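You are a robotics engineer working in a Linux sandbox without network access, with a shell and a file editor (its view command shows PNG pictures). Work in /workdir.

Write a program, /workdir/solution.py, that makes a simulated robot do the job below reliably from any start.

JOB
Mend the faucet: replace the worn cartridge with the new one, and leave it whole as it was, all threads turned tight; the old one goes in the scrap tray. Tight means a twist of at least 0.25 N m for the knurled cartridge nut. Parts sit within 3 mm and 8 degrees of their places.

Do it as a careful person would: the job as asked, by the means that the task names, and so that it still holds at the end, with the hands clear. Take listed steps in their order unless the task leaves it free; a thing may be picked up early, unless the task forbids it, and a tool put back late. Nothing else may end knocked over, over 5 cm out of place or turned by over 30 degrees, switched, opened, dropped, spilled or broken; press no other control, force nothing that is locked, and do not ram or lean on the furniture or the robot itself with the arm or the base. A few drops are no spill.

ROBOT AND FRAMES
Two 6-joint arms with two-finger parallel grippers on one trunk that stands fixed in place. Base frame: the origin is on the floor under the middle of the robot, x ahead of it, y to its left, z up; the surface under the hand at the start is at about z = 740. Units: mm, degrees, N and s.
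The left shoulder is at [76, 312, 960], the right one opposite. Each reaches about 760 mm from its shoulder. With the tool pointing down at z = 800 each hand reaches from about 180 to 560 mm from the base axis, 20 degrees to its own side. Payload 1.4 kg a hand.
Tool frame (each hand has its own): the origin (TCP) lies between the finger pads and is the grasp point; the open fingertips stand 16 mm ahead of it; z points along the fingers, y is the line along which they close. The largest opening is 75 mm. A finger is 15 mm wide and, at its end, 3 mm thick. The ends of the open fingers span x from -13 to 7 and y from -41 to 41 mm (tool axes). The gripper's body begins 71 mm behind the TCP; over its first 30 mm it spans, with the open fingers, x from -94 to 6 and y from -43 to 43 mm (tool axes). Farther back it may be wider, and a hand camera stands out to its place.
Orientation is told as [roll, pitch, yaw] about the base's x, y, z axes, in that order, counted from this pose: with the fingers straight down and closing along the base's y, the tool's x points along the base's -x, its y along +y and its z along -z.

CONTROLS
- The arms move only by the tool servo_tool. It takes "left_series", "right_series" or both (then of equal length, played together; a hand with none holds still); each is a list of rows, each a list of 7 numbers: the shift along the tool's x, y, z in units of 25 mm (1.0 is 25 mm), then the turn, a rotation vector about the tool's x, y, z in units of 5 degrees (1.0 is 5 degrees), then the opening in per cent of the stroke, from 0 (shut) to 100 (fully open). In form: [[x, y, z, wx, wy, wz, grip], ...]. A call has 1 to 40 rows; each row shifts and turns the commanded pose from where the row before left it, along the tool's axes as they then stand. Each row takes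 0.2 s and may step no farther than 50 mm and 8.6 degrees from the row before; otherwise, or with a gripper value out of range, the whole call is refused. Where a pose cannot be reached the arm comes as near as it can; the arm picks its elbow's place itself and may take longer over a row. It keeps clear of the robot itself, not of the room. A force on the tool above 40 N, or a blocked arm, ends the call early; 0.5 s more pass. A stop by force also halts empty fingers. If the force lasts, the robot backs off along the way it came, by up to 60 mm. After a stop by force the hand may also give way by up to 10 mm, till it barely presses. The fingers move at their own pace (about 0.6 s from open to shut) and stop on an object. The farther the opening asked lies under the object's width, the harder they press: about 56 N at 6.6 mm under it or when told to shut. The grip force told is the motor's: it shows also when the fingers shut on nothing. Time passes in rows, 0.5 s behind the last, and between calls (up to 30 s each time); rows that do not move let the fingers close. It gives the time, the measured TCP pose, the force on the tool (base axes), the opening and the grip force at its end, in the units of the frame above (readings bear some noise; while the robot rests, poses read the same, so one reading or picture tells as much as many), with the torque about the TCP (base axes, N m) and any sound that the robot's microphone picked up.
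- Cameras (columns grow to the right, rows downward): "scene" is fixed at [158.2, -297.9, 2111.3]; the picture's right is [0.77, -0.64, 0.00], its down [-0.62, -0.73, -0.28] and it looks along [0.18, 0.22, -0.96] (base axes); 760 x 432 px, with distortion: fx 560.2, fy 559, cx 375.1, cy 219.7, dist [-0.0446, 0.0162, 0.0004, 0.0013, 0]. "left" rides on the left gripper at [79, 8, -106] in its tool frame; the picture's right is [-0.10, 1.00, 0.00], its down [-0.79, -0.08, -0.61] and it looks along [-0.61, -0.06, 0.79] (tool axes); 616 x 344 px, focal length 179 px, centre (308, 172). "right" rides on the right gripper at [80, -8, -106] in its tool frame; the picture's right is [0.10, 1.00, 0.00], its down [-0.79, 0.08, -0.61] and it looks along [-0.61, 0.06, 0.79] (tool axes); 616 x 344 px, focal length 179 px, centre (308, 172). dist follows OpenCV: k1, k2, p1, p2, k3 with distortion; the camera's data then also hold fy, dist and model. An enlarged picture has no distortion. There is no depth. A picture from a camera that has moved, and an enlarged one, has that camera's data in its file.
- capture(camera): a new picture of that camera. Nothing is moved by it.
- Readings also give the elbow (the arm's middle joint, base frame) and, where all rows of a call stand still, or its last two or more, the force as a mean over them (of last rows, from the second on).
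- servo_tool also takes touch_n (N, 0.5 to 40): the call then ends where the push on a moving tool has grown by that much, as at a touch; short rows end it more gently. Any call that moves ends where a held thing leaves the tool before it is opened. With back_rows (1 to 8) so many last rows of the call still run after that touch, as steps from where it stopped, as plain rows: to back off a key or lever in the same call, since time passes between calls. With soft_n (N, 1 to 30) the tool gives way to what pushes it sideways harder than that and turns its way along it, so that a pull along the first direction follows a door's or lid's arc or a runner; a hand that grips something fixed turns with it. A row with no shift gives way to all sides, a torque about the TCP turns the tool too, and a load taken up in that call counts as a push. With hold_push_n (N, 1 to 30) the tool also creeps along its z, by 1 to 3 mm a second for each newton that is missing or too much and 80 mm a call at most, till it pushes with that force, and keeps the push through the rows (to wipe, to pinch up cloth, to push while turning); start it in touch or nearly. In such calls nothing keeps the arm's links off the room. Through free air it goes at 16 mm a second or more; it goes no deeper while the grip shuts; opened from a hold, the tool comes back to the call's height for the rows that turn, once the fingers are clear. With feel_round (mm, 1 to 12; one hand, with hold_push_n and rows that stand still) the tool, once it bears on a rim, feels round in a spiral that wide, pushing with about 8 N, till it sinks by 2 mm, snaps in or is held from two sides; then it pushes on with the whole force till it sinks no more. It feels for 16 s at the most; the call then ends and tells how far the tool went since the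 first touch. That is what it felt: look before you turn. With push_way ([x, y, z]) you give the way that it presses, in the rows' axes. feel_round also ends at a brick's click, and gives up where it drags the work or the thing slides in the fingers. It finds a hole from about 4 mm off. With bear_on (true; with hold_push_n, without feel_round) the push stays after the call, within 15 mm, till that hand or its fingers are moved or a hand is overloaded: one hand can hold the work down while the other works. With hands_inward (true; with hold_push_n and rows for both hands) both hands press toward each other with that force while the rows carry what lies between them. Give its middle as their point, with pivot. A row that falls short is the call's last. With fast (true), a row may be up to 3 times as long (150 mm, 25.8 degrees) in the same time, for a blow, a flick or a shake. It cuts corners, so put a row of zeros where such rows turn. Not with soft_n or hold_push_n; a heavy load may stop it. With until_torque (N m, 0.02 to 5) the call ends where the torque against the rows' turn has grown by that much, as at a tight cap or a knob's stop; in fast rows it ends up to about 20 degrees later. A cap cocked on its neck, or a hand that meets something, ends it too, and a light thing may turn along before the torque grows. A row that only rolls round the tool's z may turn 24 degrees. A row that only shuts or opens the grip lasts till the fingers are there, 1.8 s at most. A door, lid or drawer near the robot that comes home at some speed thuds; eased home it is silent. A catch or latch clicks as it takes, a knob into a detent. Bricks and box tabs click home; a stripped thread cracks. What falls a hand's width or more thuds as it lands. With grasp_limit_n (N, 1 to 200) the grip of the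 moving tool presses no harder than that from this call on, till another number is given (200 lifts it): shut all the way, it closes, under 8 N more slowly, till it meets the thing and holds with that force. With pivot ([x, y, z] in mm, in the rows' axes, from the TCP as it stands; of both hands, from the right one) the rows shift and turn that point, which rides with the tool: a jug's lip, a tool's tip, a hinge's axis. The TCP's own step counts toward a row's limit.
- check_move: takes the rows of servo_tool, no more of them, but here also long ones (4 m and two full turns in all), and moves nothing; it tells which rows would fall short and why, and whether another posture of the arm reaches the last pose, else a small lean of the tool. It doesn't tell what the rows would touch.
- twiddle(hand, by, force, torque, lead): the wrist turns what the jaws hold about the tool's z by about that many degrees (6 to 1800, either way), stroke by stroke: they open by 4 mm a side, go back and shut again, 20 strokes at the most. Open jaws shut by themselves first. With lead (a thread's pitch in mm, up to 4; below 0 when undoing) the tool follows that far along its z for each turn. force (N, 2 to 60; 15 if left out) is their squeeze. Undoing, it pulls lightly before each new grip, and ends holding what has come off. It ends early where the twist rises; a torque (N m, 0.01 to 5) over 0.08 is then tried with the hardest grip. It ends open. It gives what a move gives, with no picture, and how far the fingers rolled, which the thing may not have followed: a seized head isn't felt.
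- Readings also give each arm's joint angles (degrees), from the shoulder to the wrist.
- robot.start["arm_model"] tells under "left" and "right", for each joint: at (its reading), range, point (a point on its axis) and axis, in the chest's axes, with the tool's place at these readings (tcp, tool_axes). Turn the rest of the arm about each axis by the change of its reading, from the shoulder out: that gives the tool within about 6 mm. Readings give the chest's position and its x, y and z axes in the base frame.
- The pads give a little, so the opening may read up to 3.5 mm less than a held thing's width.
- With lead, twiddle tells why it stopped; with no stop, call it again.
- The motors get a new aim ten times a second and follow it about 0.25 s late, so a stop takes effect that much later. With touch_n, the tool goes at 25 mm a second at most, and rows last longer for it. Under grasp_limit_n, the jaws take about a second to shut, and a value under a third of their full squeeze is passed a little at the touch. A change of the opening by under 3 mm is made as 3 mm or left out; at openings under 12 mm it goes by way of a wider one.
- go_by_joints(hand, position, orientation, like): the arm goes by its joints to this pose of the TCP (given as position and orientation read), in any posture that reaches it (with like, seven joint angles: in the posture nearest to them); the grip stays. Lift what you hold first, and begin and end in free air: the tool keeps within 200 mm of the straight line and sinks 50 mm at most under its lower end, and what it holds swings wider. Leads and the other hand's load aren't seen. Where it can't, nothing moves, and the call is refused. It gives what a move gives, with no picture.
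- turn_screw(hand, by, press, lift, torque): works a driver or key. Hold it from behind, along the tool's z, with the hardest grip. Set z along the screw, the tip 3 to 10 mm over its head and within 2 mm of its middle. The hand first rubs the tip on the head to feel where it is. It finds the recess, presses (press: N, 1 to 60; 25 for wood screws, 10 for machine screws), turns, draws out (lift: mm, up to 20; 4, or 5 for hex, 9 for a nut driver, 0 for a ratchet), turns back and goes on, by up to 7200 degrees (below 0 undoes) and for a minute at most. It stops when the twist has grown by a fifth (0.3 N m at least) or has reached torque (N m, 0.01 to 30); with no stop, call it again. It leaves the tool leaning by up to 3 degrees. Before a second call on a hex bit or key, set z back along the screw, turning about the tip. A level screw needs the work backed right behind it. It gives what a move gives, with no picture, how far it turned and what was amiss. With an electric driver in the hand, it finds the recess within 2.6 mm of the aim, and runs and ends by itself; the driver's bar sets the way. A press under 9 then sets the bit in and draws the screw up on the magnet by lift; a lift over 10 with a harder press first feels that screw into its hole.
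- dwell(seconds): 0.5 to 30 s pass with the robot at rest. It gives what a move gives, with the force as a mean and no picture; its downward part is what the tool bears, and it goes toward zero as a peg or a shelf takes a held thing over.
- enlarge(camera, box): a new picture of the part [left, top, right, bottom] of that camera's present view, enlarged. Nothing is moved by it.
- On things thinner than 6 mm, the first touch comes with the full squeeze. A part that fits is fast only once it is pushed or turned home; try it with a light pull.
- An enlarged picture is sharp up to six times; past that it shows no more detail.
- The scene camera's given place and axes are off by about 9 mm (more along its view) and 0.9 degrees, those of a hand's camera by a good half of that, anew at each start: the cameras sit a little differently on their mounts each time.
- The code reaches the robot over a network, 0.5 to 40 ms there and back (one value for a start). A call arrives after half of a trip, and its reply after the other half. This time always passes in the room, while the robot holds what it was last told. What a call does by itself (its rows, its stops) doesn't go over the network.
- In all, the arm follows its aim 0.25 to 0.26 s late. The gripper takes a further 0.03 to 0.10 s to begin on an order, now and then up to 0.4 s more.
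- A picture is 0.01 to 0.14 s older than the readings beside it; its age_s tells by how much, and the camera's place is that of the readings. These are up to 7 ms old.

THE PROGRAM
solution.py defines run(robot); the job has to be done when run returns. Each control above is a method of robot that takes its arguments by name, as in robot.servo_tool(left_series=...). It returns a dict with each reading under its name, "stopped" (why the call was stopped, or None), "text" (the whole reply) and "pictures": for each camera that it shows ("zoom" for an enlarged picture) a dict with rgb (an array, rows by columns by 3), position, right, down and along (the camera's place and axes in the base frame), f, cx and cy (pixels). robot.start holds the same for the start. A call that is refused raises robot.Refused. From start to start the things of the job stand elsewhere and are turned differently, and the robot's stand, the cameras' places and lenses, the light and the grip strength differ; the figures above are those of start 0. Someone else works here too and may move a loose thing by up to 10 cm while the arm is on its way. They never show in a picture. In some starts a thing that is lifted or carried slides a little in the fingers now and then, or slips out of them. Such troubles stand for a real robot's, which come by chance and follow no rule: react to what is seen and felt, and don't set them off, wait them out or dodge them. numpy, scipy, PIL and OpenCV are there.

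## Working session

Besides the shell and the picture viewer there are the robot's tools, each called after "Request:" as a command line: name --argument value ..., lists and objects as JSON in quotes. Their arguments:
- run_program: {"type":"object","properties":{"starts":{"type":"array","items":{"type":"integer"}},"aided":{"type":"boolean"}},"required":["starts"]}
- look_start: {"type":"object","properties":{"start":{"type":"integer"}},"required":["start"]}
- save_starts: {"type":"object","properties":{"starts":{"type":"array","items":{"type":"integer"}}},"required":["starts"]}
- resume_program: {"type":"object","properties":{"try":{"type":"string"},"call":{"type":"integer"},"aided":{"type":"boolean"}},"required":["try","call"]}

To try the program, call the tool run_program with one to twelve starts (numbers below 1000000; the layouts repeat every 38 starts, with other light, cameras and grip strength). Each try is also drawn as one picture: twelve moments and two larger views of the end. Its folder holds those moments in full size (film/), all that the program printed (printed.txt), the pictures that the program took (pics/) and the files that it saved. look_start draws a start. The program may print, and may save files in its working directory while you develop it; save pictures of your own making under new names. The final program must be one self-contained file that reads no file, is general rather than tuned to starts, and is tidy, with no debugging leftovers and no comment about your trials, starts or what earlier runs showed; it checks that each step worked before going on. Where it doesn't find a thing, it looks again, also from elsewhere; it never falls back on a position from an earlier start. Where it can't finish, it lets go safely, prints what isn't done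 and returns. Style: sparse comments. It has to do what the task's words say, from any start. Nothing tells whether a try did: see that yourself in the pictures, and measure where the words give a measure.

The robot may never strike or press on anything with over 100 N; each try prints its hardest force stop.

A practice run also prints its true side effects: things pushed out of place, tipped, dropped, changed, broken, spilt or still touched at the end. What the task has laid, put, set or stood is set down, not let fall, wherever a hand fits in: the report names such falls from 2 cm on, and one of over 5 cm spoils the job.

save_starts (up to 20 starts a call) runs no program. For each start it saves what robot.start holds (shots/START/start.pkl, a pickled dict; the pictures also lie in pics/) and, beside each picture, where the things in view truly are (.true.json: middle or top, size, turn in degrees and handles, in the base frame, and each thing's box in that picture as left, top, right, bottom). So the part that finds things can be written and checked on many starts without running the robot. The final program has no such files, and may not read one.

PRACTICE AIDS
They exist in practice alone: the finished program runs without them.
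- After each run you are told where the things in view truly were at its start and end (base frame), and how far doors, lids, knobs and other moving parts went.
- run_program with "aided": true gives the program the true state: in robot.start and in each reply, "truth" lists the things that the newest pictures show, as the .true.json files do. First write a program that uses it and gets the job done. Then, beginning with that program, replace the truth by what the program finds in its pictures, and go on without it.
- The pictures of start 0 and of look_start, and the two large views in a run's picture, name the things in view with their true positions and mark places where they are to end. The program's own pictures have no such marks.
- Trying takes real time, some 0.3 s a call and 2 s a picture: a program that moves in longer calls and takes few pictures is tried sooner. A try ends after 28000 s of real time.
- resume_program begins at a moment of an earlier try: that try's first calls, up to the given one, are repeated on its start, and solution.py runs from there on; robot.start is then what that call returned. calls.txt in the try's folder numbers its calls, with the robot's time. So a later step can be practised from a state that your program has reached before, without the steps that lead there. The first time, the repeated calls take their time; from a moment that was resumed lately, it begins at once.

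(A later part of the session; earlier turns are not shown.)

```bash
cd /workdir && cat src/e_arm.py
```

```text
def finger_edges(width):
    found = []
    for s in (-1, 1):
        y = s * (width / 2 + np.array([0, 0.6, 1.6, 1.8, 3.4, 7.5, 22.2]))
        found += [line((5.62, y[4], 13), (5.86, y[5], -10.84), 1, 1), line((5.86, y[5], -10.84), (5.96, y[6], -46), 1, 1.5),
                  line((4, y[0], 16.81), (-7, y[0], 15.58), 1, 1), line((-10, y[0] - 0.3 * s, 11.14), (-45, y[3], -27.28), 1, 1.5),
                  line((6.29, y[1], 15.52), (6.29, y[2], 15.52), 3, 0.3)]
    return [Marks(*found)]


def hand_points(width):
    """Points on the fingers, the gripper's body, the wrist and the camera, in the tool's axes."""
    found = [Block((-94, -43, -101), (6, 43, -71), (1, 1, 0), 16).lines, Block((-100, -55, -200), (15, 55, -101), (1, 0, 1), 25).lines,
             Block((15, -20, -125), (100, 20, -88), (0, 0, 1), 14).lines, *[line((x, -43, -71), (x, 43, -71), 1, 16) for x in (-70, -45, -20)]]
    points = [samples[:, :3] for samples in found]
    for z, back, thick in (16, -7, 3), (8, -13, 4.5), (-3, -23, 6.5), (-14, -33, 9), (-27, -45, 14), (-42, -58, 21), (-56, -71, 28):
        points += [np.array([(7, 0, z), (7, thick, z), (back / 2, thick / 2, z), (back, 1, z)]) * (1, s, 1) + (0, s * width / 2, 0)
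                   for s in (-1, 1)]
    return np.vstack(points)


ROW = np.array([25.0, 25, 25, 5, 5, 5])
LOOKOUTS = [(290, 430, 0, -10), (310, 190, 0, -10), (280, -50, -20, -15)]
STIFFNESS = np.radians([80, 80, 80, 10, 10, 10])
# How far the command has to lead each joint against friction, going down and going up.
PLAY = np.array([[-0.2, -0.95, -0.55, -0.35, -0.35, -0.33], [0.2, 0.6, 0.5, 0.3, 0.3, 0.25]])


class Errors:
    """A Kalman filter for how far things truly lie from where they are thought to be.

    Each arm has six lasting errors of its joints and six that change with its posture; the faucet's six come last.
    """

    def __init__(self):
        arm = [0.3, 0.3, 0.3, 2.8, 1.8, 2.8] + [0.3] * 6
        self.mean, self.cov = np.zeros(30), spread(*arm, *arm, *[0] * 6)

    def fade(self, which, share):
        keep = np.ones(30)
        keep[which] = share
        self.mean = self.mean * keep
        self.cov = self.cov * np.outer(keep, keep) + np.diag((1 - keep ** 2) * 0.3 ** 2)

    def doubt(self, which):
        """Trust past sightings less, of the faucet and of one arm's wrist."""
        which = np.r_[which[3:6], 24, 25, 29]
        self.cov[which, which] += np.square([2, 2, 2, 4, 4, 3])

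    def learn(self, sway, cov, step, cov_after):
        """Take in a sighting that moved a pose by `step` and narrowed its spread from `cov` to `cov_after`."""
        gain = self.cov @ sway.T @ np.linalg.inv(cov)
        self.mean = self.mean + gain @ step
        self.cov = self.cov - gain @ (cov - cov_after) @ gain.T


class Arm:
    """An arm with soft joints. It learns their friction, and how far they truly lie from their readings."""

    def __init__(self, robot, side, errors):
        start, sign = robot.start, 1 if side == 'left' else -1
        self.robot, self.side, self.lens = robot, side, start['pictures'][side]
        self.chain = Chain(start['arm_model'][side], pose(start['chest position'], np.transpose(start['chest axes'])))
        self.lookouts = [tool_at((x, y * sign, 990), yaw * sign, tilt) for x, y, yaw, tilt in LOOKOUTS]
        self.home, ahead = self.chain.joints(np.array([self.lookouts[0], tool_at((450, 280 * sign, 850), 0)]))[0]
        # The robot is calibrated so that the wrist's errors leave the TCP in its place when the arm points ahead.
        self.trim = TOOL_DOWN @ jacobian(lambda step: self.chain.poses(ahead[None] + step)[0], 6)[:3] * (0, 0, 0, -1, -1, -1)
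        self.errors, self.index = errors, np.arange(12) + 12 * (sign < 0)
        self.held, self.grasp, self.grip, self.heard = None, None, 100.0, ''
        self.joints, self.play = self.chain.at, PLAY
        self.read(start)
        self.lose_track()
        self.camera = inv(self.reading) @ camera_pose(self.lens)

    def read(self, reply):
        name = self.side + '_'
        turn = Rotation.from_euler('xyz', reply[name + 'orientation'], degrees=True).as_matrix()
        self.reading = pose(reply[name + 'position'], turn @ TOOL_DOWN)
        self.width, self.elbow, self.stopped = reply[name + 'grip_width'], reply[name + 'elbow'], reply['stopped']
        self.twist = abs(self.reading[:3, 2] @ reply[name + 'torque'])
        self.heard += ''.join(line for line in reply['text'].splitlines() if line.startswith('heard'))
        before, self.joints = self.joints, self.chain.joints(self.reading[None])[0][0]
        self.errors.fade(self.index[6:], np.exp(-abs(self.joints - before).sum() / 100))
        if self.stopped:
            self.lose_track()

    def lose_track(self):
        self.command, self.aim, self.lead = self.joints, self.joints, np.zeros(6)

    def true(self, joints, change=0.0):
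        lasting, passing = np.split(self.errors.mean[self.index] + change, 2)
        return pose(self.trim @ lasting) @ self.chain.poses(np.atleast_2d(joints) + lasting + passing)

    def solve(self, tools):
        """The joint readings at which the tool truly has these poses, and how far both read and true joints keep off their limits."""
        tools, (lasting, passing) = np.reshape(tools, (-1, 4, 4)), np.split(self.errors.mean[self.index], 2)
        joints, spare = self.chain.joints(pose(-self.trim @ lasting) @ tools, lasting + passing)
        return joints, np.minimum(spare, self.chain.joints(tools)[1] + 1)

    @property
    def tool(self):
        return self.true(self.joints)[0]

    @property
    def aimed(self):
        return self.true(self.aim)[0]

    @property
    def lag(self):
        return (self.aimed - self.tool)[:3, 3]

    @property
    def eye(self):
        return self.tool @ self.camera

    def drive(self, commands, **options):
        """Send joint angles as rows."""
        commands = np.clip(commands, *self.chain.range.T)
        poses, self.command = self.chain.poses(np.vstack([self.command, commands])), commands[-1]
        rows = [[*map(float, between(a, b) / ROW), self.grip] for a, b in zip(poses, poses[1:])]
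        self.read(self.robot.servo_tool(**{self.side + '_series': rows}, **options))
        if self.held and (self.width < self.held.width - 5 or 'left the tool' in (self.stopped or '')):
            part, self.held = self.held, None
            part.lose(self.tool @ self.grasp)
            raise Dropped(f'the {part.name} slipped out of the fingers')

    def ramp(self, command, step=25.0):
        command = np.clip(command, *self.chain.range.T)
        way = between(*self.chain.poses(np.array([self.command, command])))
        self.drive([self.command + (command - self.command) * s for s in eased(max(norm(way[:3]) / step, norm(way[3:]) / 5))])

    def follow(self, path, free=True):
        """Lead the joints through `path`, a row each. A free move also shows how much they lag."""
        for first in range(0, len(path), 40):
            start, commands = self.joints, []
            for before, joints in zip([start, *path[first:]], path[first:first + 40]):
                way = joints - before
                self.lead = np.where(abs(way) > 0.02, np.where(way > 0, self.play[1], self.play[0]), self.lead)
                commands.append(joints + self.lead)
            self.aim = joints
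            self.drive(commands)
            if self.stopped:
                return
        if free:
            lag = np.clip(self.aim - self.joints, -0.6, 0.6) * (abs(self.joints - start) > 0.15)
            self.play = self.play + lag * np.where(self.play == self.lead, 0.35, 0.15) + 0.06 * (PLAY - self.play)

    def trace(self, tools, free=True, partly=False):
        path, spare = self.solve(tools)
        count = int(np.argmin(np.r_[spare > 0, False]))
        if count < len(path) and not partly:
            raise Trouble('the arm cannot reach that far')
        self.follow(path[:count] if count else [self.aim], free)

    def move(self, T, step=15.0, **options):
        """Go straight to T, by at most `step` a row."""
        start = self.aimed
        way = between(start, T)
        self.trace([stepped(start, way * s) for s in eased(max(norm(way[:3]) / step, norm(way[3:]) / 5))], **options)

    def rise(self, height, step=15.0, free=True):
        self.move(raised(self.aimed, height), step, free=free, partly=True)

    def turn(self, point, angle, rise=0.0):
        """Turn about the vertical through a point, after a step up or down."""
        start = raised(self.aimed, rise)
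        self.trace([start, *[spun(start, point, angle * s) for s in eased(abs(angle) / 7)]], free=False, partly=True)

    def settle(self, within):
        """Lead the joints on, or back, till the tool is within that distance of its aim."""
        for _ in range(4):
            if self.stopped or norm(self.lag) < within:
                return
            lag, slack = self.aim - self.joints, 0.8 * (self.play[1] - self.play[0])
            back = (lag > 0) != (self.lead > self.play.mean(0))
            self.lead = self.lead + (abs(lag) > 0.06) * (0.8 * lag.clip(-1, 1) + back * np.sign(lag) * slack)
            self.ramp(self.aim + self.lead, 4)

    def press(self, force):
        """Bear straight down with about that force."""
        tool = self.tool
        J = tool[:3, :3] @ jacobian(lambda step: self.true(self.joints + step)[0], 6)[:3]
        self.ramp(self.joints + self.play.mean(0) - force * np.degrees(J[2]) / 1000 / STIFFNESS, 5)

    def relax(self):
        """Stay where the hand is, and press on nothing."""
        self.aim, self.lead = self.joints, self.play.mean(0)
        self.ramp(self.aim + self.lead)

    def fingers(self, width, squeeze=200):
        self.grip = min(100.0, width / 0.75)
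        self.drive([self.command] * 2, grasp_limit_n=squeeze)

    def anchor(self):
        """Give the command afresh as a whole pose, since the sum of many rows drifts."""
        T = self.chain.poses(self.command[None])[0]
        angles = Rotation.from_matrix(T[:3, :3] @ TOOL_DOWN).as_euler('xyz', degrees=True)
        with suppress(self.robot.Refused):
            self.read(self.robot.go_by_joints(hand=self.side, position=T[:3, 3].tolist(), orientation=angles.tolist(),
                                              like=np.insert(self.joints, 2, 0).tolist()))

    def picture(self, points, most=5.0):
        """A picture that just holds these points of the room, enlarged by so much at most."""
        size = np.array(self.lens['rgb'].shape[1::-1], float)
        seen = apply(inv(self.eye), points)
        pixels = np.clip(self.lens['f'] * seen[:, :2] / seen[:, 2:].clip(10) + (self.lens['cx'], self.lens['cy']), 0, size)
        half = size / 2 * np.clip((np.ptp(pixels, axis=0) / size).max(), 1 / most, 1)
        middle = np.clip((pixels.min(0) + pixels.max(0)) / 2, half, size - half)
        return Picture(self.robot.enlarge(camera=self.side, box=[*map(float, middle - half), *map(float, middle + half)])['pictures']['zoom'])

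    def find_camera(self):
        """Tell from a picture of the fingers how the camera sits on the hand."""
        picture = self.picture(apply(self.tool, [(6, -62, -25), (6, 62, -25), (0, 0, 30)]))
        fit = locate(picture, finger_edges(self.width), inv(self.camera), spread(5, 5, 5, 0.35, 0.35, 0.35))
        if fit.match > 0.55:
            self.camera = inv(fit.T)

    def cover_fingers(self, picture):
        back = inv(self.camera)
        for s in (-1, 1):
            for corners in ([(7, 3.5, 17), (6.5, 8.5, -10.5), (-33, 0, -10.5), (-8, -1, 16), (6, -1, 17.5)],
                            [(6.5, 8.5, -10.5), (6.5, 28, -56), (6.5, 28, -75), (-85, 2, -71), (-33, 0, -10.5)]):
                picture.cover(apply(back, (np.array(corners) + (0, self.width / 2, 0)) * (1, s, 1)))
        picture.cover(apply(back, [(6.5, y, z) for y in (-70, 70) for z in (-60, -150)]))
```

```bash
cd /workdir && cat src/f_bench.py
```

```text
# ---------------------------------------------------------------- the table from above

CELL = 5.0
GRID = np.mgrid[0:1000:CELL, -800:800:CELL].transpose(1, 2, 0)
LIFT = 80.0

# How far things may be from where they are thought to be.
FIXED = spread(0.2, 0.2, 0.01, 0.01, 0.01, 0.05)
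MOUNTED = spread(0.6, 0.6, 1, 1.5, 1.5, 3)
STANDING = spread(4, 4, 0.4, 0.2, 0.2, 4)
LEANING = spread(3, 3, 2, 3, 3, 4)
MOVED = spread(9, 9, 0.4, 0.2, 0.2, 10)
FALLEN = spread(9, 9, 3, 6, 6, 10)
PERCHED = spread(4, 4, 4, 8, 8, 10)

# Poses for a part with the cost of each; `mounted` tells whether they are on the faucet.
Goal = namedtuple('Goal', 'poses costs mounted')


def cells(points):
    index = np.clip(np.rint((points[..., :2] - GRID[0, 0]) / CELL), 0, np.array(GRID.shape[:2]) - 1).astype(int)
    return index[..., 0], index[..., 1]


def grown(image, radius):
    """A mask or height map widened by a radius, or narrowed by a negative one."""
    disc = cv2.getStructuringElement(cv2.MORPH_ELLIPSE, (2 * round(abs(radius) / CELL) + 1,) * 2)
    return (cv2.dilate if radius > 0 else cv2.erode)(image.astype(np.float32), disc).astype(image.dtype)


def top_view(picture, eye, level=0.0):
    return picture.colours(apply(inv(eye), np.dstack([GRID, np.full(GRID.shape[:2], TABLE + level)])))


def patches(picture, eye, thing):
    """Patches on the table that look like the thing, each as its cost, its middle and its direction."""
    view = top_view(picture, eye, thing.level)
    gap = np.clip(thing.area / 300, 10, 22)
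    count, labels = cv2.connectedComponents(grown(grown(view == thing.colour, gap), -gap).astype(np.uint8))
    found = []
    for patch in (labels == k for k in range(1, count)):
        size = patch.sum() * CELL ** 2 / thing.area
        if 0.2 < size < 4 and np.mean(view[grown(patch, 25) & ~grown(patch, 10)] == 'table') > 0.3:
            middle, (length, breadth), angle = cv2.minAreaRect(GRID[patch].astype(np.float32))
            far = norm(middle - eye[:2, 3]) / 500 if thing.at is None else norm(middle - thing.T[:2, 3]) / 150
            found.append((abs(np.log(size)) + far, middle, angle - 90 * (length > breadth)))
    return sorted(found)[:3]


def has_colour(picture, thing, T):
    inner = (thing.points + np.random.default_rng(0).permutation(thing.points)) / 2
    return thing.colour == 'grey' or np.mean(picture.colours(apply(T, inner)) == thing.colour) > 0.15


def gaps(tools, points, ground):
    """How high the lowest of the points stays over the ground, at each pose of the tool."""
    found = [np.zeros(0)]
    for first in range(0, len(tools), 2000):
        T = tools[first:first + 2000]
        room = points @ T[:, :3, :3].transpose(0, 2, 1) + T[:, None, :3, 3]
        found.append((room[..., 2] - ground[cells(room)]).min(1))
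    return np.concatenate(found)


class Bench:
    """What stands where, and how the hands get about and look at it."""

    def __init__(self, robot):
        self.robot, self.errors = robot, Errors()
        self.arms = [Arm(robot, side, self.errors) for side in ('left', 'right')]
        self.faucet = Thing('faucet', BODY, 'teal', 7000, 8, (90, 270, 0, 180))
        self.tray = Thing('scrap tray', TRAY, 'yellow', 13000, 12)
        self.worn, self.new = cartridge('worn cartridge', 'brown'), cartridge('new cartridge', 'blue')
        side, over = (90, 0, 0), (180, 0, 0)
        self.nut = Part('nut', NUT, 'yellow', 1800, 10, width=47, tips=2, seat=94, mouth=104.5, capture=1.2, tumbles=[side, over])
        self.ring = Part('ring', RING, 'red', 850, 6, width=31.3, tips=2, seat=103, mouth=116, capture=1.3, tumbles=[side])
        self.dome = Part('dome', DOME, 'grey', 1100, 30, width=52.4, tips=3, seat=86, mouth=102.7, capture=1.0, tumbles=[side, over])
        self.lever = Part('lever', LEVER, 'grey', 2000, 22, (0, 180), width=29.4, tips=2, seat=120.5, mouth=138, capture=0.6,
                          tumbles=[(0, 0, 0), (0, 90, 0), (0, -90, 0), over], lean=-12, yaws=(90,), tilts=(12, 6, 0, -6, -12, -18))
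        self.things = [self.faucet, self.tray, self.worn, self.new, self.nut, self.ring, self.dome, self.lever]
        for part in self.worn, self.nut, self.ring, self.dome, self.lever:
            part.base, part.at = self.faucet, upright((0, 0, part.seat))
        self.nut.at = raised(self.nut.at, -THREAD)
        self.lever.at = stepped(self.lever.at, (0, 0, 0, -3, 0, 0))
        self.clutter = np.full(GRID.shape[:2], TABLE + 1)
        self.table_hues = {}
        for arm in self.arms:
            picture = Picture(arm.lens)
            pixels = picture.project(apply(inv(arm.eye), np.mgrid[250:650:10, -450:450:10, TABLE:TABLE + 1].reshape(3, -1).T))
            hues = picture.at(picture.hues, pixels[picture.shows(pixels)])
            self.table_hues[arm.side] = np.median(np.vstack([hues[hues[:, 0] > 0.1], (0.2, -0.05)]), axis=0)
        self.lug_seen = False

    def standing(self):
        held = [arm.held for arm in self.arms]
        return [thing for thing in self.things if thing not in held and not thing.fallen and (thing.base or thing).at is not None]

    # -------- keeping clear

    def ground(self, skip=(), margin=10):
        """How high things stand on and near each cell."""
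        heights = self.clutter.copy()
        for thing in self.standing():
            if thing not in skip and thing.base not in skip:
                points = apply(thing.T, thing.points)
                np.maximum.at(heights, cells(points), points[:, 2])
        return grown(heights, margin)

    def rate(self, arm, part, tools, mounted):
        """The cost of taking or leaving the part with the tool at each pose; infinite where that can't be done."""
        flat = tools.reshape(-1, 4, 4)
        lean = np.degrees(np.arccos(np.clip(flat[:, 2, :3] @ tool_at((0, 0, 0), 0, part.lean)[2, :3], -1, 1)))
        costs = np.where(mounted & (lean > 28), np.inf, lean / 25)
        for height in 0, self.lift(part, mounted):
            joints, spare = arm.solve(raised(flat, height))
            costs += np.where(spare > 2.5, 8 / spare.clip(2.5, 30) + abs(joints - arm.joints).max(1) / 600, np.inf)
        near = np.isfinite(costs)
        for margin, cost in (25, 1.0), (10, 5.0), (5, np.inf):
            ground = self.ground([part, self.faucet] if mounted else [part], margin)
            near[near] = gaps(flat[near], hand_points(part.opening), ground) < -0.5
            costs[near] += cost
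        return costs.reshape(tools.shape[:-2])

    @staticmethod
    def lift(part, mounted):
        return part.clear + 9 - part.seat if mounted else LIFT

    def spots(self, part, lie=np.eye(4)):
        """Bare places on the table for a part, the roomiest and nearest to the faucet first."""
        places = GRID[::8, ::8][self.ground([part])[::8, ::8] <= TABLE]
        poses = np.array([upright((*place, TABLE), yaw) for place in places if 280 < place[0] < 600 for yaw in range(0, 360, 30)])
        poses = poses.reshape(-1, 4, 4) @ lie
        poses = poses[gaps(poses, part.points, self.ground([part], 25)) > -0.5]
        costs = np.linalg.norm(poses[:, :2, 3] - self.faucet.T[:2, 3], axis=1) / 400
        return Goal(poses, costs + 0.5 * (gaps(poses, part.points, self.ground([part], 60)) < -0.5), False)

    def route(self, arm, goal):
        """Joint angles between which the hand and its load keep clear of everything, from here to the goal."""
        points = hand_points(arm.width)
        if arm.held:
            points = np.vstack([points, apply(arm.grasp, arm.held.points)])
        ground = np.maximum(self.ground(), TABLE + 55)
        ends = arm.true([arm.joints, goal])
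        at_ends = gaps(ends, points, ground)

        def is_clear(a, b, margin):
            tools = arm.true(np.linspace(a, b, int(abs(b - a).max() / 1.2) + 3))
            needed = np.full(len(tools), margin)
            for end, gap in zip(ends, at_ends):
                near = np.linalg.norm(tools[:, :2, 3] - end[:2, 3], axis=1) < (45 if gap > 2 else 8)
                needed[near] = np.minimum(needed[near], gap - 2)
            return np.all(gaps(tools, points, ground) >= needed)

        def stops(T):
            inward = (arm.chain.points[0] - T[:3, 3]) * (1, 1, 0)
            joints, spare = arm.solve([shifted(T, inward / norm(inward) * back + UP * up) for back in (0, 60, 130) for up in (0, 25, 70, 130)])
            return joints[spare > 1]

        for margin in 20.0, 8.0:
            firsts = [q for q in stops(ends[0]) if is_clear(arm.joints, q, margin)]
            lasts = [q for q in stops(ends[1]) if is_clear(q, goal, margin)]
            ways = [[arm.joints, a, b, goal] for a in [arm.joints, *firsts] for b in [goal, *lasts]]
            for way in sorted(ways, key=lambda way: np.sqrt(np.linalg.norm(np.diff(way, axis=0), axis=1)).sum()):
                if is_clear(way[1], way[2], margin):
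                    return way
        raise Trouble('there is no clear way for the hand')

    def park(self, arm):
        if norm(arm.joints - arm.home) > 6:
            self.swing(arm, arm.home)

    def travel(self, arm, T):
        (goal,), (spare,) = arm.solve(T)
        if spare < 0:
            raise Trouble('the arm cannot reach that far')
        for other in self.arms:
            if other is not arm:
                self.park(other)
        self.swing(arm, goal)

    def swing(self, arm, goal):
        arm.anchor()
        way, path = self.route(arm, goal), []
        for a, b in zip(way, way[1:]):
            tools = arm.true(np.linspace(a, b, 9))
            length = 8 * max(max(norm(s[:3]) / 38, norm(s[3:]) / 6.5) for s in map(between, tools, tools[1:]))
            path += [a + (b - a) * s for s in eased(length) if length > 0.01]
        arm.follow(path or [goal])
        if arm.stopped or norm(arm.lag) > 20:
            arm.lose_track()
            raise Trouble('the arm was held up on its way')

    # -------- seeing

    def shoot(self, arm, points, margin=8.0, most=5.0):
        points = padded(points, margin)
        if arm.held:
            points = np.vstack([points, apply(arm.tool @ arm.grasp, arm.held.points * 1.2)])
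        picture = arm.picture(points, most)
        picture.table_hue = self.table_hues[arm.side]
        arm.cover_fingers(picture)
        return picture

    def shape_of(self, thing, without=None):
        return thing.shape + [Placed(piece, part.at) for part in self.standing() if part.base is thing and part is not without
                              for piece in part.shape]

    def solids(self, arm, thing, T):
        """What may hide a thing at T from the camera."""
        back = inv(arm.eye)
        found = [(other.shape, back @ other.T) for other in self.standing()
                 if thing not in (other, other.base) and norm(other.T[:2, 3] - T[:2, 3]) < 130]
        return found + [(arm.held.shape, inv(arm.camera) @ arm.grasp)] if arm.held not in (None, thing) else found

    def sway(self, arm, thing, T):
        """How a thing at T seems to move with each of the errors."""
        sway = np.zeros((6, 30))
        sway[:, arm.index] = jacobian(lambda change: inv(arm.true(arm.joints, change)[0]) @ T, 12)
        sway[:, -6:] = np.kron(np.eye(2), T[:3, :3].T) * (self.faucet in (thing, thing.base))
        return sway

    def sight(self, arm, picture, thing, poses, own, least=0.4, favour=0.0):
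        """Fit the thing to the picture near one of the poses, with the spread `own`; this also corrects the arm.

        The first pose is given up only for one that fits better by `favour`.
        """
        fits = []
        for T in poses:
            sway, prior, axes = self.sway(arm, thing, T), inv(arm.eye) @ T, np.kron(np.eye(2), T[:3, :3])
            cov = sway @ self.errors.cov @ sway.T + axes.T @ own @ axes
            fit = locate(picture, self.shape_of(thing), prior, cov, self.solids(arm, thing, T))
            if not thing.fallen or has_colour(picture, thing, fit.T):
                fits.append((fit, sway, cov, prior))
        if not fits:
            return False
        fit, sway, cov, prior = max(fits, key=lambda item: item[0].score + favour * (item is fits[0]))
        if fit.score < least or fit.count < 20:
            return False
        self.errors.cov[-6:, -6:] += own * (thing is self.faucet)
        self.errors.learn(sway, cov, between(prior, fit.T), fit.cov)
        x, y, *_, yaw = self.errors.mean[-6:]
        self.errors.mean[-6:] = 0
        if self.faucet.seen_by:
            self.faucet.at = pose((x, y, 0)) @ self.faucet.at @ upright((0, 0, 0), yaw)
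        if thing.base:
            thing.at = inv(thing.base.T) @ arm.eye @ fit.T
        else:
            thing.put(arm.eye @ fit.T, arm)
        return True

    def sight_faucet(self, arm, picture):
        if self.sight(arm, picture, self.faucet, [self.faucet.T], FIXED, 0.57):
            return True
        self.errors.doubt(arm.index)
        return self.sight(arm, picture, self.faucet, [self.faucet.T], FIXED)

    def sight_held(self, arm, picture):
        """Measure how the part lies in the fingers; it may have slid along the pads or swung between them."""
        part, prior = arm.held, inv(arm.camera) @ arm.grasp
        J = jacobian(lambda step: stepped(pose((-3, 0, 8)), step) @ pose((3, 0, -8)) @ arm.grasp, 6)
        others = self.solids(arm, part, arm.tool)
        near, far = (locate(picture, part.shape, prior, J @ spread(*sigmas) @ J.T, others)
                     for sigmas in ((1.5, 0.6, 1.5, 0.7, 3, 1.5), (5, 0.7, 6, 0.8, 9, 3)))
        fit = far if far.score > near.score + 0.04 else near
        if fit.score > 0.35:
            arm.grasp = arm.camera @ fit.T
        return fit.score > 0.35

    def look(self, arm, thing, heights=(0,)):
        """Look at a thing where it is thought to be, and at the part in the hand."""
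        base = thing.base or thing
        points = [apply(other.T, other.points) for other in self.standing() if base in (other, other.base)]
        sway = self.sway(arm, base, base.T)[:3]
        picture = self.shoot(arm, np.vstack(points), 8 + 2 * np.sqrt(np.diag(sway @ self.errors.cov @ sway.T).max()))
        if arm.held and not self.sight_held(arm, picture):
            raise Trouble(f'the {arm.held.name} cannot be made out in the fingers')
        if base is self.faucet:
            seen = self.sight_faucet(arm, picture)
        else:
            seen = self.sight(arm, picture, base, [base.T], STANDING if base.flat else LEANING)
        if seen and thing.base:
            seen = self.sight(arm, picture, thing, [raised(thing.T, height) for height in heights], MOUNTED, favour=0.05)
        return picture if seen else None

    def view(self, place, arms, level=30.0, shun=()):
        """Bring a hand's camera over a place, at a yaw unlike those to shun. Returns the arm."""
        yaws, tilts, aways = np.reshape(np.meshgrid(range(-120, 121, 15), (0, -15, -30, -45), (130, 200, 300)), (3, -1))
        tools = np.array([tool_at((*place[:2], TABLE + level), yaw, tilt) @ pose((0, 0, -away)) for yaw, tilt, away in zip(yaws, tilts, aways)])
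        clear = gaps(tools, hand_points(75), np.maximum(self.ground(margin=35), TABLE + 60)) > 25
        for yaw in shun:
            clear &= abs(yaws - yaw) > 35
        options = []
        for arm in arms:
            joints, spare = arm.solve(tools)
            costs = abs(joints - arm.joints).max(1) / 150 - tilts / 30 + aways / 50 + 8 / spare.clip(2, 30)
            costs[~clear | (spare < 4)] = np.inf
            options.append((costs.min(), arm, tools[costs.argmin()]))
        cost, arm, tool = min(options, key=lambda option: option[0])
        if np.isfinite(cost):
            self.travel(arm, tool)
            return arm

    def overview(self, arm, lookout):
        self.travel(arm, lookout)
        return self.shoot(arm, lookout[None, :3, 3], most=1)

    def places_for(self, thing, arm):
        """Where to look for a thing: where it was, where its like shows from high up, then all over the table."""
        if thing.at is not None:
            yield thing.T[:2, 3]
        for lookout in arm.lookouts:
            yield from (middle for _, middle, _ in patches(self.overview(arm, lookout), arm.eye, thing))
        yield from itertools.product((520, 340), (250, 450, 50, -150, -350))

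    def find(self, thing, arms=None):
        """Find a thing with a hand's camera."""
        self.lug_seen &= thing is not self.new
        if thing.fallen and norm(thing.T[:2, 3] - self.faucet.T[:2, 3]) < 60 and self.find_perched(thing):
            return
        for place in self.places_for(thing, (arms or self.arms)[0]):
            level = 75 if thing is self.faucet else 30
            arm = self.view(place, arms or self.arms, level) or self.view(place, self.arms, level)
            if arm and self.find_near(arm, thing, place, level):
                return
        raise Trouble(f'the {thing.name} was not found')

    def find_near(self, arm, thing, place, level):
        if thing.seen_by and norm(thing.T[:2, 3] - place) < 20:
            picture = self.shoot(arm, apply(thing.T, thing.points), 25)
            if self.sight(arm, picture, thing, [thing.T], MOVED if thing.flat else FALLEN, 0.5):
                return True
        for _, middle, yaw in patches(self.shoot(arm, np.array([(*place, TABLE)]), 170), arm.eye, thing):
            if norm(np.subtract(middle, place)) > 60 and self.view(middle, [arm], level):
                place = middle
            poses, tumbled = thing.lies(middle, yaw), thing.tumbled(middle, yaw)
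            points = np.vstack([apply(T, thing.points) for T in poses + tumbled])
            picture = self.shoot(arm, points, 40 if thing is self.faucet else 20)
            if not thing.fallen and self.sight(arm, picture, thing, poses, MOVED, 0.5 if tumbled else 0.4):
                return True
            if tumbled and self.sight(arm, picture, thing, poses + tumbled, FALLEN, 0.45):
                return True
        return False

    def find_perched(self, part):
        """Look for a fallen part on the faucet."""
        arm = self.view(self.faucet.T[:3, 3], [self.faucet.seen_by], 125)
        if not arm:
            return False
        picture = self.shoot(arm, apply(self.faucet.T, np.vstack([self.faucet.points, part.points + UP * part.clear])), 30)
        self.sight(arm, picture, self.faucet, [self.faucet.T], FIXED)
        leans = [(0, 0, 0), (18, 0, 0), (-18, 0, 0), (0, 18, 0), (0, -18, 0)]
        poses = [pose(self.faucet.T[:3, 3] + UP * z, lean) @ upright((0, 0, 0), yaw_of(part.T))
                 for z in np.arange(part.seat + 2, part.clear + 4, 9) for lean in leans]
        if not self.sight(arm, picture, part, poses, PERCHED, 0.5):
            return False
        part.base, part.at = self.faucet, inv(self.faucet.T) @ part.T
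        return True

    def find_lug(self, part):
        """The stem tells a cartridge's yaw but for quarter turns; see on which side the lug stands out."""
        arm, shun = part.seen_by, []
        probes = np.mgrid[-1.5:1.6:1, 18.3:19.5:0.5, 27:34.5:1].reshape(3, -1).T
        while tilt_of(part.T) < 10 and len(shun) < 4:
            picture = self.look(arm, part)
            if not picture:
                break
            shares = []
            for quarter in range(4):
                T = inv(arm.eye) @ stepped(part.T, (0, 0, 0, 0, 0, 90 * quarter))
                points = apply(T, probes)
                rays = probes - inv(T)[:3, 3]
                along = probes[:, None] + (rays / np.linalg.norm(rays, axis=1)[:, None])[:, None] * np.arange(-50, 51)[:, None]
                seen = picture.colours(points[~BARREL.contains(along, -0.7).any(1)])
                shares.append(np.sum(seen == part.colour) / (np.sum(seen != '') + 8))
            if max(shares) > 0.55 and sorted(shares)[-2] < 0.25:
                part.at = stepped(part.T, (0, 0, 0, 0, 0, 90 * np.argmax(shares)))
                return True
            shun.append(yaw_of(arm.tool @ pose(turn=TOOL_DOWN)))
            if not self.view(part.T[:3, 3], [arm], shun=shun):
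                break
        return False

    def survey(self):
        for arm in self.arms:
            self.park(arm)
            arm.fingers(75)
            arm.find_camera()
        self.find(self.faucet)
        arm, shots = self.faucet.seen_by, []
        for lookout in reversed(arm.lookouts):
            shots.append((self.overview(arm, lookout), arm.joints))
            self.look(arm, self.faucet)
        views = [(picture, arm.true(joints)[0] @ arm.camera) for picture, joints in shots]
        for thing in self.tray, self.new:
            found = sorted(patch for view in views for patch in patches(*view, thing))
            if found:
                thing.at = thing.lies(*found[0][1:])[0]
            else:
                self.find(thing)
        self.chart(views)

    def chart(self, views):
        """Map what else stands about: low clutter, and large tall things such as the leaflet."""
        for (picture, eye), thing in itertools.product(views, self.standing()):
            picture.cover(apply(inv(eye) @ thing.T, padded(thing.points, 12)))
        colours = np.array([top_view(*view) for view in views])
        taken = ~(colours == 'table').any(0)
        tall = grown(grown(grown(taken & (colours == 'grey').any(0), 25), -80), 60)
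        depth = np.zeros(GRID.shape[:2])
        for row in range(1, len(depth)):
            depth[row] = (depth[row - 1] + CELL) * tall[row]
        low = grown(grown(taken, -5), 5) * np.where(np.isin(colours, ('grey', 'green')).any(0), 35.0, 1.0)
        self.clutter = TABLE + np.where(tall, np.minimum(3 * depth, 235), low)
        self.clutter[GRID[..., 0] < 145] = TABLE + 200
```

```bash
cd /workdir && cat src/g_job.py
```

```text
# ---------------------------------------------------------------- the job

class Mender(Bench):

    def holder(self, part):
        return next((arm for arm in self.arms if arm.held is part), None)

    def plan(self, part, goal):
        """An arm and a grasp that bring the part to the goal; else those for a stop on the table, with that stop."""
        def best(costs):
            arm = min(self.arms, key=lambda arm: costs[arm].min(initial=np.inf))
            return (arm, part.grasps[costs[arm].argmin()]) if np.isfinite(costs[arm]).any() else None

        def rated(arm, goal, able=True):
            costs = np.full((len(goal.poses), len(part.grasps)), np.inf)
            able = able & np.ones(len(part.grasps), bool)
            costs[:, able] = self.rate(arm, part, goal.poses[:, None] @ part.grasps[able], goal.mounted) + goal.costs[:, None]
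            return costs

        start = {arm: rated(arm, Goal(part.T[None], np.zeros(1), bool(part.base)))[0] for arm in self.arms}
        choice = best({arm: start[arm] + rated(arm, goal, np.isfinite(start[arm])).min(0, initial=np.inf) for arm in self.arms})
        if choice:
            return *choice, None
        stops = self.spots(part, part.lie)
        finish = {arm: rated(arm, goal).min(0, initial=np.inf) for arm in self.arms}
        onward = np.min([(rated(arm, stops, np.isfinite(finish[arm])) + finish[arm]).min(1) for arm in self.arms], axis=0)
        stops = Goal(stops.poses[np.isfinite(onward)], onward[np.isfinite(onward)], False)
        choice = best({arm: start[arm] + rated(arm, stops, np.isfinite(start[arm])).min(0, initial=np.inf) for arm in self.arms})
        if not choice:
            raise Trouble(f'no hand can bring the {part.name} where it has to go')
        return *choice, stops

    def take(self, part, goal):
        """Pick the part up in a way that suits the goal, changing hands or grips on the table if need be."""
        for _ in range(12):
            arm = self.holder(part)
            if arm:
                if np.isfinite(self.rate(arm, part, goal.poses @ inv(arm.grasp), goal.mounted)).any():
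                    return arm
                self.set_down(arm, self.spots(part))
            if not (part.base or part.seen_by):
                self.find(part)
            if part is self.new and goal.mounted and not self.lug_seen:
                self.lug_seen = not part.base and self.find_lug(part)
                if not self.lug_seen:
                    self.move_aside(part)
                    continue
            arm, grasp, stops = self.plan(part, goal)
            if not part.base and part.seen_by is not arm:
                self.find(part, [arm])
            elif self.pick(arm, part, grasp) and stops:
                self.set_down(arm, stops)
        raise Trouble(f'the {part.name} could not be picked up')

    def close_on(self, arm, part, grasp, lift):
        """Come down on the part, looking on the way, and shut the fingers. Returns whether they hold it."""
        arm.fingers(part.opening)
        self.travel(arm, raised(part.T @ grasp, lift))
        if not self.look(arm, part):
            if part.base:
                part.lose(part.T)
            part.seen_by = None
            return False
        arm.move(raised(part.T @ grasp, lift))
        arm.move(raised(part.T @ grasp, 6), 10)
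        if not arm.stopped and arm.lag[2] > -8 and self.look(arm, part):
            arm.move(part.T @ grasp, 5)
            arm.settle(1.2)
            if not arm.stopped and norm(arm.lag) < 3:
                arm.fingers(0)
                if abs(arm.width - part.width) < 2.5:
                    arm.relax()
                    return True
                arm.fingers(part.opening)
        arm.relax()
        arm.rise((part.T @ grasp)[2, 3] + lift - arm.aimed[2, 3])
        return False

    def pick(self, arm, part, grasp):
        lift = max(20.0, part.clear + 9 - part.at[2, 3]) if part.base else LIFT
        if not self.close_on(arm, part, grasp, lift):
            return False
        arm.held, arm.grasp = part, inv(grasp)
        start, joints = arm.aimed, arm.aim
        arm.rise(lift, 6, free=False)
        # The joints are soft: a push fit lets go only when the command is well beyond the hand.
        for pull in range(12, 0 if part is self.nut else 90, 12):
            if arm.stopped or arm.lag[2] < 15:
                break
            arm.ramp(arm.aim + arm.lead + (arm.aim - joints) * pull / lift, 6)
        if arm.tool[2, 3] < start[2, 3] + lift - 15:
            arm.relax()
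            arm.move(start, 6, free=False)
            self.let_go(arm, lift)
            raise Trouble(f'the {part.name} does not come off')
        part.base = None
        arm.ramp(arm.aim + arm.lead)
        return True

    def let_go(self, arm, lift):
        part = arm.held
        arm.relax()
        arm.held = None
        arm.fingers(part.opening)
        arm.rise(lift)

    def lower(self, arm, T):
        """Put the held part down at T, by touch."""
        part, tool = arm.held, T @ inv(arm.grasp)
        arm.move(raised(tool, LIFT))
        arm.move(raised(tool, 8), 10)
        arm.move(raised(tool, -7), 3, free=False)
        for _ in range(5):
            if arm.stopped or arm.lag[2] < -5:
                break
            arm.rise(-5, 3, free=False)
        found = arm.tool @ arm.grasp
        if abs(found[2, 3] - T[2, 3]) > 12:
            arm.relax()
            arm.move(raised(tool, LIFT))
            raise Trouble(f'the {part.name} found no footing')
        part.put(pose((*found[:2, 3], T[2, 3]), T[:3, :3]), arm)
        self.let_go(arm, LIFT)

    def hover(self, arm, goal):
        """Carry the held part over the best of the goal's poses, and return that."""
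        part = arm.held
        costs = goal.costs + self.rate(arm, part, goal.poses @ inv(arm.grasp), goal.mounted)
        if not np.isfinite(costs).any():
            raise Trouble(f'the hand cannot bring the {part.name} there')
        T = goal.poses[costs.argmin()]
        self.travel(arm, raised(T @ inv(arm.grasp), self.lift(part, goal.mounted)))
        return T

    def set_down(self, arm, goal):
        part = arm.held
        for _ in range(6):
            T = self.hover(arm, goal)
            footprint = np.zeros(GRID.shape[:2], bool)
            footprint[cells(apply(T, part.points))] = True
            footprint = grown(footprint, 20)
            points = np.c_[GRID[footprint], np.full(footprint.sum(), TABLE)]
            picture = self.shoot(arm, points)
            self.sight_held(arm, picture)
            picture.cover(apply(inv(arm.camera) @ arm.grasp, padded(part.points, 3)))
            if np.sum(~np.isin(picture.colours(apply(inv(arm.eye), points)), ('', 'table'))) <= 4:
                self.lower(arm, T)
                if not self.look(arm, part):
                    part.lose(part.T)
                    self.find(part)
                return
            goal = goal._replace(costs=np.where(np.linalg.norm(goal.poses[:, :3, 3] - T[:3, 3], axis=1) < 60, np.inf, goal.costs))
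        raise Trouble(f'there is no room to set the {part.name} down')

    def move_aside(self, part):
        self.set_down(self.take(part, self.spots(part)), self.spots(part))

    def put_aside(self, part):
        if part.fallen:
            self.find(part)
        if part.base or self.holder(part) or not part.flat or tilt_of(part.T) > 45:
            self.move_aside(part)

    def in_tray(self):
        poses = [self.tray.T @ upright((0, y, 4), yaw) @ self.worn.lie for y in (0, -15, 15) for yaw in range(0, 360, 30)]
        return Goal(np.array(poses), np.repeat([0, 0.7, 0.7], 12), False)

    def scrap(self):
        worn = self.worn
        for _ in range(6):
            if worn.fallen:
                self.find(worn)
            if not self.holder(worn) and np.all(abs(apply(inv(self.tray.T) @ worn.T, worn.points)[:, :2]) < (52, 67)):
                return
            arm = self.take(worn, self.in_tray())
            if self.tray.seen_by is not arm:
                self.find(self.tray, [arm])
                continue
            place = inv(self.tray.T) @ self.hover(arm, self.in_tray())
            if not self.look(arm, self.tray):
                self.tray.seen_by = None
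                continue
            self.lower(arm, self.tray.T @ place)
            if not self.look(arm, worn):
                worn.lose(worn.T)
        raise Trouble('the worn cartridge could not be brought to the tray')

    # -------- the nut

    def stroke(self, arm):
        """A lean of the hand, and the yaws between which it can work the nut."""
        yaws, options, ground = np.arange(-150, 151, 5), [], self.ground([self.faucet])
        for tilt in 0, -5, -10, -15, -20:
            tools = np.array([self.at_nut(yaw, tilt) for yaw in yaws])
            able = np.all([arm.solve(raised(tools, height))[1] > 4 for height in (-12, 16)], axis=0)
            able &= gaps(tools, hand_points(75), ground) > 5
            for run in np.split(yaws, np.flatnonzero(np.diff(able)) + 1):
                middle = (run[0] + run[-1]) / 2
                if able[yaws == run[0]] and arm.solve(self.at_nut(middle, tilt, True))[1] > 2:
                    reach = min(126, run[-1] - run[0])
                    options.append((reach + 3 * tilt, tilt, middle - reach / 2, middle + reach / 2))
        if not options:
            raise Trouble('the hand has no room to turn the nut')
        return max(options)[1:]

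    def at_nut(self, yaw, tilt, clear=False):
        height = self.nut.clear + 9 if clear else self.nut.at[2, 3]
        return upright(self.faucet.T[:3, 3] + UP * height, yaw) @ self.nut.grasp(0, tilt)

    @contextmanager
    def round_nut(self, arm):
        """Keep the open fingers down round the nut. Gives the lean of the hand and the ends of its stroke."""
        tilt, low, high = self.stroke(arm)
        middle = (low + high) / 2
        arm.fingers(70)
        self.travel(arm, self.at_nut(middle, tilt, True))
        if not self.look(arm, self.nut, (0, -3, 3)):
            raise Trouble('the nut is not seen on the faucet')
        arm.move(self.at_nut(middle, tilt, True))
        try:
            arm.move(self.at_nut(middle, tilt), 10)
            yield tilt, low, high
        finally:
            arm.relax()
            if not arm.held:
                arm.fingers(70)
            self.face_nut(arm, middle)
            arm.rise(self.at_nut(middle, tilt, True)[2, 3] - arm.aimed[2, 3], 6, free=False)

    def face_nut(self, arm, yaw):
        arm.turn(self.faucet.T[:3, 3], wrap(yaw - yaw_of(arm.aimed @ pose(turn=TOOL_DOWN))))

    def grip_nut(self, arm, yaw, tilt, look, squeeze=200):
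        arm.fingers(70)
        self.face_nut(arm, yaw)
        arm.anchor()
        if look:
            self.look(arm, self.faucet)
        arm.move(self.at_nut(yaw, tilt))
        arm.settle(1.5)
        arm.fingers(0, squeeze)
        if abs(arm.width - self.nut.width) > 2.5:
            raise Trouble('the fingers missed the nut')
        arm.relax()

    def screw(self, arm, angle, step, rise=0.0, twist=np.inf):
        """Turn the gripped nut by steps, till the twist is reached. Returns the greatest twist and how far the hand rose."""
        before, most, count = arm.tool, 0.0, int(np.ceil(abs(angle) / step))
        for index in range(count):
            arm.turn(self.faucet.T[:3, 3], angle / count, 0 if index else rise)
            most = max(most, arm.twist)
            if most > twist or arm.stopped:
                break
        height = self.nut.at[2, 3] + PITCH * yaw_of(arm.tool @ inv(before)) / 360
        self.nut.at[2, 3] = np.clip(height, self.nut.seat - THREAD, self.nut.seat + 0.5)
        rose = arm.tool[2, 3] - before[2, 3]
        arm.relax()
        return most, rose

    def unscrew(self):
        """Turn the nut back under a light pull, till it comes up with the hand."""
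        arm = self.faucet.seen_by
        with self.round_nut(arm) as (tilt, low, high):
            for count in range(int(7 * 360 / (high - low))):
                self.grip_nut(arm, low, tilt, count % 3 == 0)
                if self.screw(arm, high - low, 180, 16)[1] > 7:
                    arm.held, arm.grasp, self.nut.base = self.nut, inv(self.nut.grasp(0, tilt)), None
                    return
        raise Trouble('the nut does not come loose')

    def take_nut_off(self):
        if self.nut.base and not self.holder(self.nut) and self.nut.at[2, 3] < self.nut.seat + 1:
            self.unscrew()
        self.put_aside(self.nut)

    def tighten(self):
        """Run the nut down with a light grip, which cannot overdo it; then pull it tight by small steps."""
        arm = self.faucet.seen_by
        with self.round_nut(arm) as (tilt, low, high):
            for count in range(int(7 * 360 / (high - low))):
                self.grip_nut(arm, high, tilt, count % 3 == 0, 36)
                if self.screw(arm, low - high, 21, -10, 0.25)[0] > 0.25:
                    self.grip_nut(arm, (low + high) / 2, tilt, True)
                    if self.screw(arm, -24, 1.5, 0, 0.55)[0] > 0.42:
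                        return
        raise Trouble('the nut does not get tight')

    # -------- putting together

    def seats(self, part):
        if part in (self.new, self.lever):
            yaws = np.array([yaw_of(self.new.at) if part is self.lever else 0])
        else:
            yaws = np.arange(0, 360, 15)
        poses = np.array([self.faucet.T @ upright((0, 0, part.seat), yaw) for yaw in yaws])
        return Goal(poses, 4.0 * (yaws != 0) * (part in (self.ring, self.dome)), True)

    def offset(self, arm, seat):
        """Where the foot of the held part is, from its seat."""
        return (inv(self.faucet.T @ seat) @ arm.tool @ arm.grasp)[:3, 3]

    def holding(self, arm, seat, place, turn):
        return self.faucet.T @ seat @ pose(place, turn) @ inv(arm.grasp)

    def bring(self, arm, seat, place, turn=(0, 0, 0), step=5.0, free=True):
        arm.move(self.holding(arm, seat, place, turn), step, free=free)

    def see_faucet(self, arm):
        if not self.look(arm, self.faucet):
            raise Trouble('the faucet is not seen')

    def enter(self, arm, seat):
        """Start the held part into its fit, by light touches round the place where it seems to belong."""
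        part = arm.held
        mouth = part.mouth - part.seat
        spots = np.mgrid[-5:5.1:0.25, -5:5.1:0.25].reshape(2, -1).T
        sight = (inv(self.faucet.T @ seat) @ arm.eye)[:2, 3]
        # The camera tells less well along its line of sight than across it.
        away = np.square(spots @ sight / norm(sight) / 1.0) + np.square(spots @ (sight[1], -sight[0]) / norm(sight) / 0.55)
        belief = np.exp(-away / 2) + 0.05 * np.exp(-away / 10)
        catches = 1 / (1 + np.exp((np.linalg.norm(spots[:, None] - spots, axis=2) - part.capture) / 0.2))
        for count in range(30):
            aim = spots[np.argmax(catches @ belief)]
            self.bring(arm, seat, (*aim, mouth + 4))
            if count % 3 == 0:
                self.see_faucet(arm)
                self.bring(arm, seat, (*aim, mouth + 4))
            arm.settle(1.0)
            self.bring(arm, seat, (*aim, mouth - 9), step=3, free=False)
            reached = self.offset(arm, seat)
            if reached[2] < mouth - 4:
                return reached[:2]
            belief *= 1 - 0.85 * catches[np.argmin(np.linalg.norm(spots - reached[:2], axis=1))]
        raise Trouble(f'the {part.name} does not go in')

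    def hook(self, arm, seat):
        """Start the lever leant, so that a corner of the stem finds its socket, and slide it till the corners meet."""
        mouth = self.lever.mouth - self.lever.seat
        for corner in np.array([(-1, 1), (1, -1), (1, 1), (-1, -1)] * 2):
            lean, over = np.array([-6 * corner[1], 6 * corner[0], 0]), (*2.5 * corner, mouth + 6)
            way = [over, (*2.5 * corner, mouth - 12), (*-12 * corner, mouth - 12)]
            if arm.solve([self.holding(arm, seat, place, lean) for place in way])[1].min() < 1.5:
                continue
            self.bring(arm, seat, over, lean)
            self.see_faucet(arm)
            self.bring(arm, seat, over, lean)
            arm.settle(1.0)
            for place in way[1:]:
                self.bring(arm, seat, place, lean, 2.5, free=False)
            for turn in 3, -3:
                self.bring(arm, seat, (0, 0, mouth - 12), lean + (0, 0, turn), 2.5, free=False)
                if self.offset(arm, seat)[2] < mouth - 4:
                    return np.zeros(2)
            arm.relax()
            arm.rise(9, 5, free=False)
        return self.enter(arm, seat)

    def ease_home(self, arm, seat, place):
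        """Press the held part down to its seat, rocking it where it sticks and turning it till a lug drops in."""
        part = arm.held
        rocks = [(0, 0, 0), (3, 0, 0), (-3, 0, 0), (0, 3, 0), (0, -3, 0), (0, 0, 4), (0, 0, -4)]
        if part is self.new:
            rocks[1:1] = [(0, 0, 9), (0, 0, -9), (0, 0, 20), (0, 0, -20)]
        for depth, rock in [(10, rocks[0])] + [(24, rock) for rock in rocks]:
            self.bring(arm, seat, (*place, -depth), rock, free=False)
            if self.offset(arm, seat)[2] < 3:
                return
        raise Trouble(f'the {part.name} sticks short of its seat')

    def snap(self, arm, most):
        """Press harder and harder, till the dome is heard to snap on or the fingers slide."""
        height = arm.tool[2, 3]
        for force in range(9, most + 1, 3):
            if 'snap' in arm.heard or arm.stopped or arm.tool[2, 3] < height - 9:
                break
            arm.press(force)
        arm.relax()

    def press_dome(self, arm):
        """Push the dome home with the fingertips on its top rim, where they cannot slide off."""
        tool = self.dome.T @ pose((0, 0, 32), arm.grasp[:3, :3].T) @ pose((-5, 0, -17))
        arm.fingers(34)
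        arm.move(raised(tool, 5), 10)
        arm.settle(1.0)
        arm.move(raised(tool, -5), 4, free=False)
        self.snap(arm, 42)
        arm.rise(30)
        if 'snap' not in arm.heard:
            raise Trouble('the dome does not snap on')

    def fit(self, part):
        """Put a part on the faucet, and see that it sits there."""
        if part.base or part.fallen or self.holder(part):
            self.put_aside(part)
            self.lug_seen = False
        goal = self.seats(part)
        arm = self.take(part, goal)
        seat = inv(self.faucet.T) @ self.hover(arm, goal)
        high, arm.heard = self.lift(part, True), ''
        try:
            self.see_faucet(arm)
            self.bring(arm, seat, (0, 0, high))
            self.ease_home(arm, seat, self.hook(arm, seat) if part is self.lever else self.enter(arm, seat))
            if part is self.dome:
                self.snap(arm, 27)
        except Trouble:
            arm.relax()
            arm.rise(high - self.offset(arm, seat)[2], 6, free=False)
            raise
        part.base, part.at = self.faucet, seat
        self.let_go(arm, high)
        if not self.look(arm, part, (0, 4, 8)):
            part.lose(part.T)
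            raise Trouble(f'the {part.name} is not seen on the faucet')
        off = between(seat, part.at)
        if off[2] > 2.8 or norm(off[3:5]) > 7 or abs(off[5]) > 7:
            raise Trouble(f'the {part.name} does not sit right')
        if part is self.dome and 'snap' not in arm.heard:
            self.press_dome(arm)
        if part is self.dome:
            self.look(arm, self.new)

    def steps(self):
        return [('find the faucet, the new cartridge and the tray', self.survey),
                *[(f'take the {part.name} off', partial(self.put_aside, part)) for part in (self.lever, self.dome, self.ring)],
                ('take the nut off', self.take_nut_off),
                ('put the worn cartridge in the scrap tray', self.scrap),
                *[(f'fit the {part.name}', partial(self.fit, part)) for part in (self.new, self.nut)],
                ('tighten the nut', self.tighten),
                *[(f'fit the {part.name}', partial(self.fit, part)) for part in (self.ring, self.dome, self.lever)]]

    def stand_back(self):
        for arm in self.arms:
            if arm.held:
                self.set_down(arm, self.spots(arm.held))
        for arm in self.arms:
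            self.park(arm)


def attempt(robot, name, step):
    for _ in range(6):
        try:
            step()
            return True
        except (Trouble, robot.Refused) as trouble:
            print(f'{name}: {trouble}')
    return False


def run(robot):
    mender = Mender(robot)
    steps = mender.steps()
    while steps and attempt(robot, *steps[0]):
        steps.pop(0)
    if not attempt(robot, 'stand back', mender.stand_back):
        steps.append(('take the hands clear', None))
    print('Not done: ' + '; '.join(name for name, _ in steps) if steps else 'The faucet is mended.')
```

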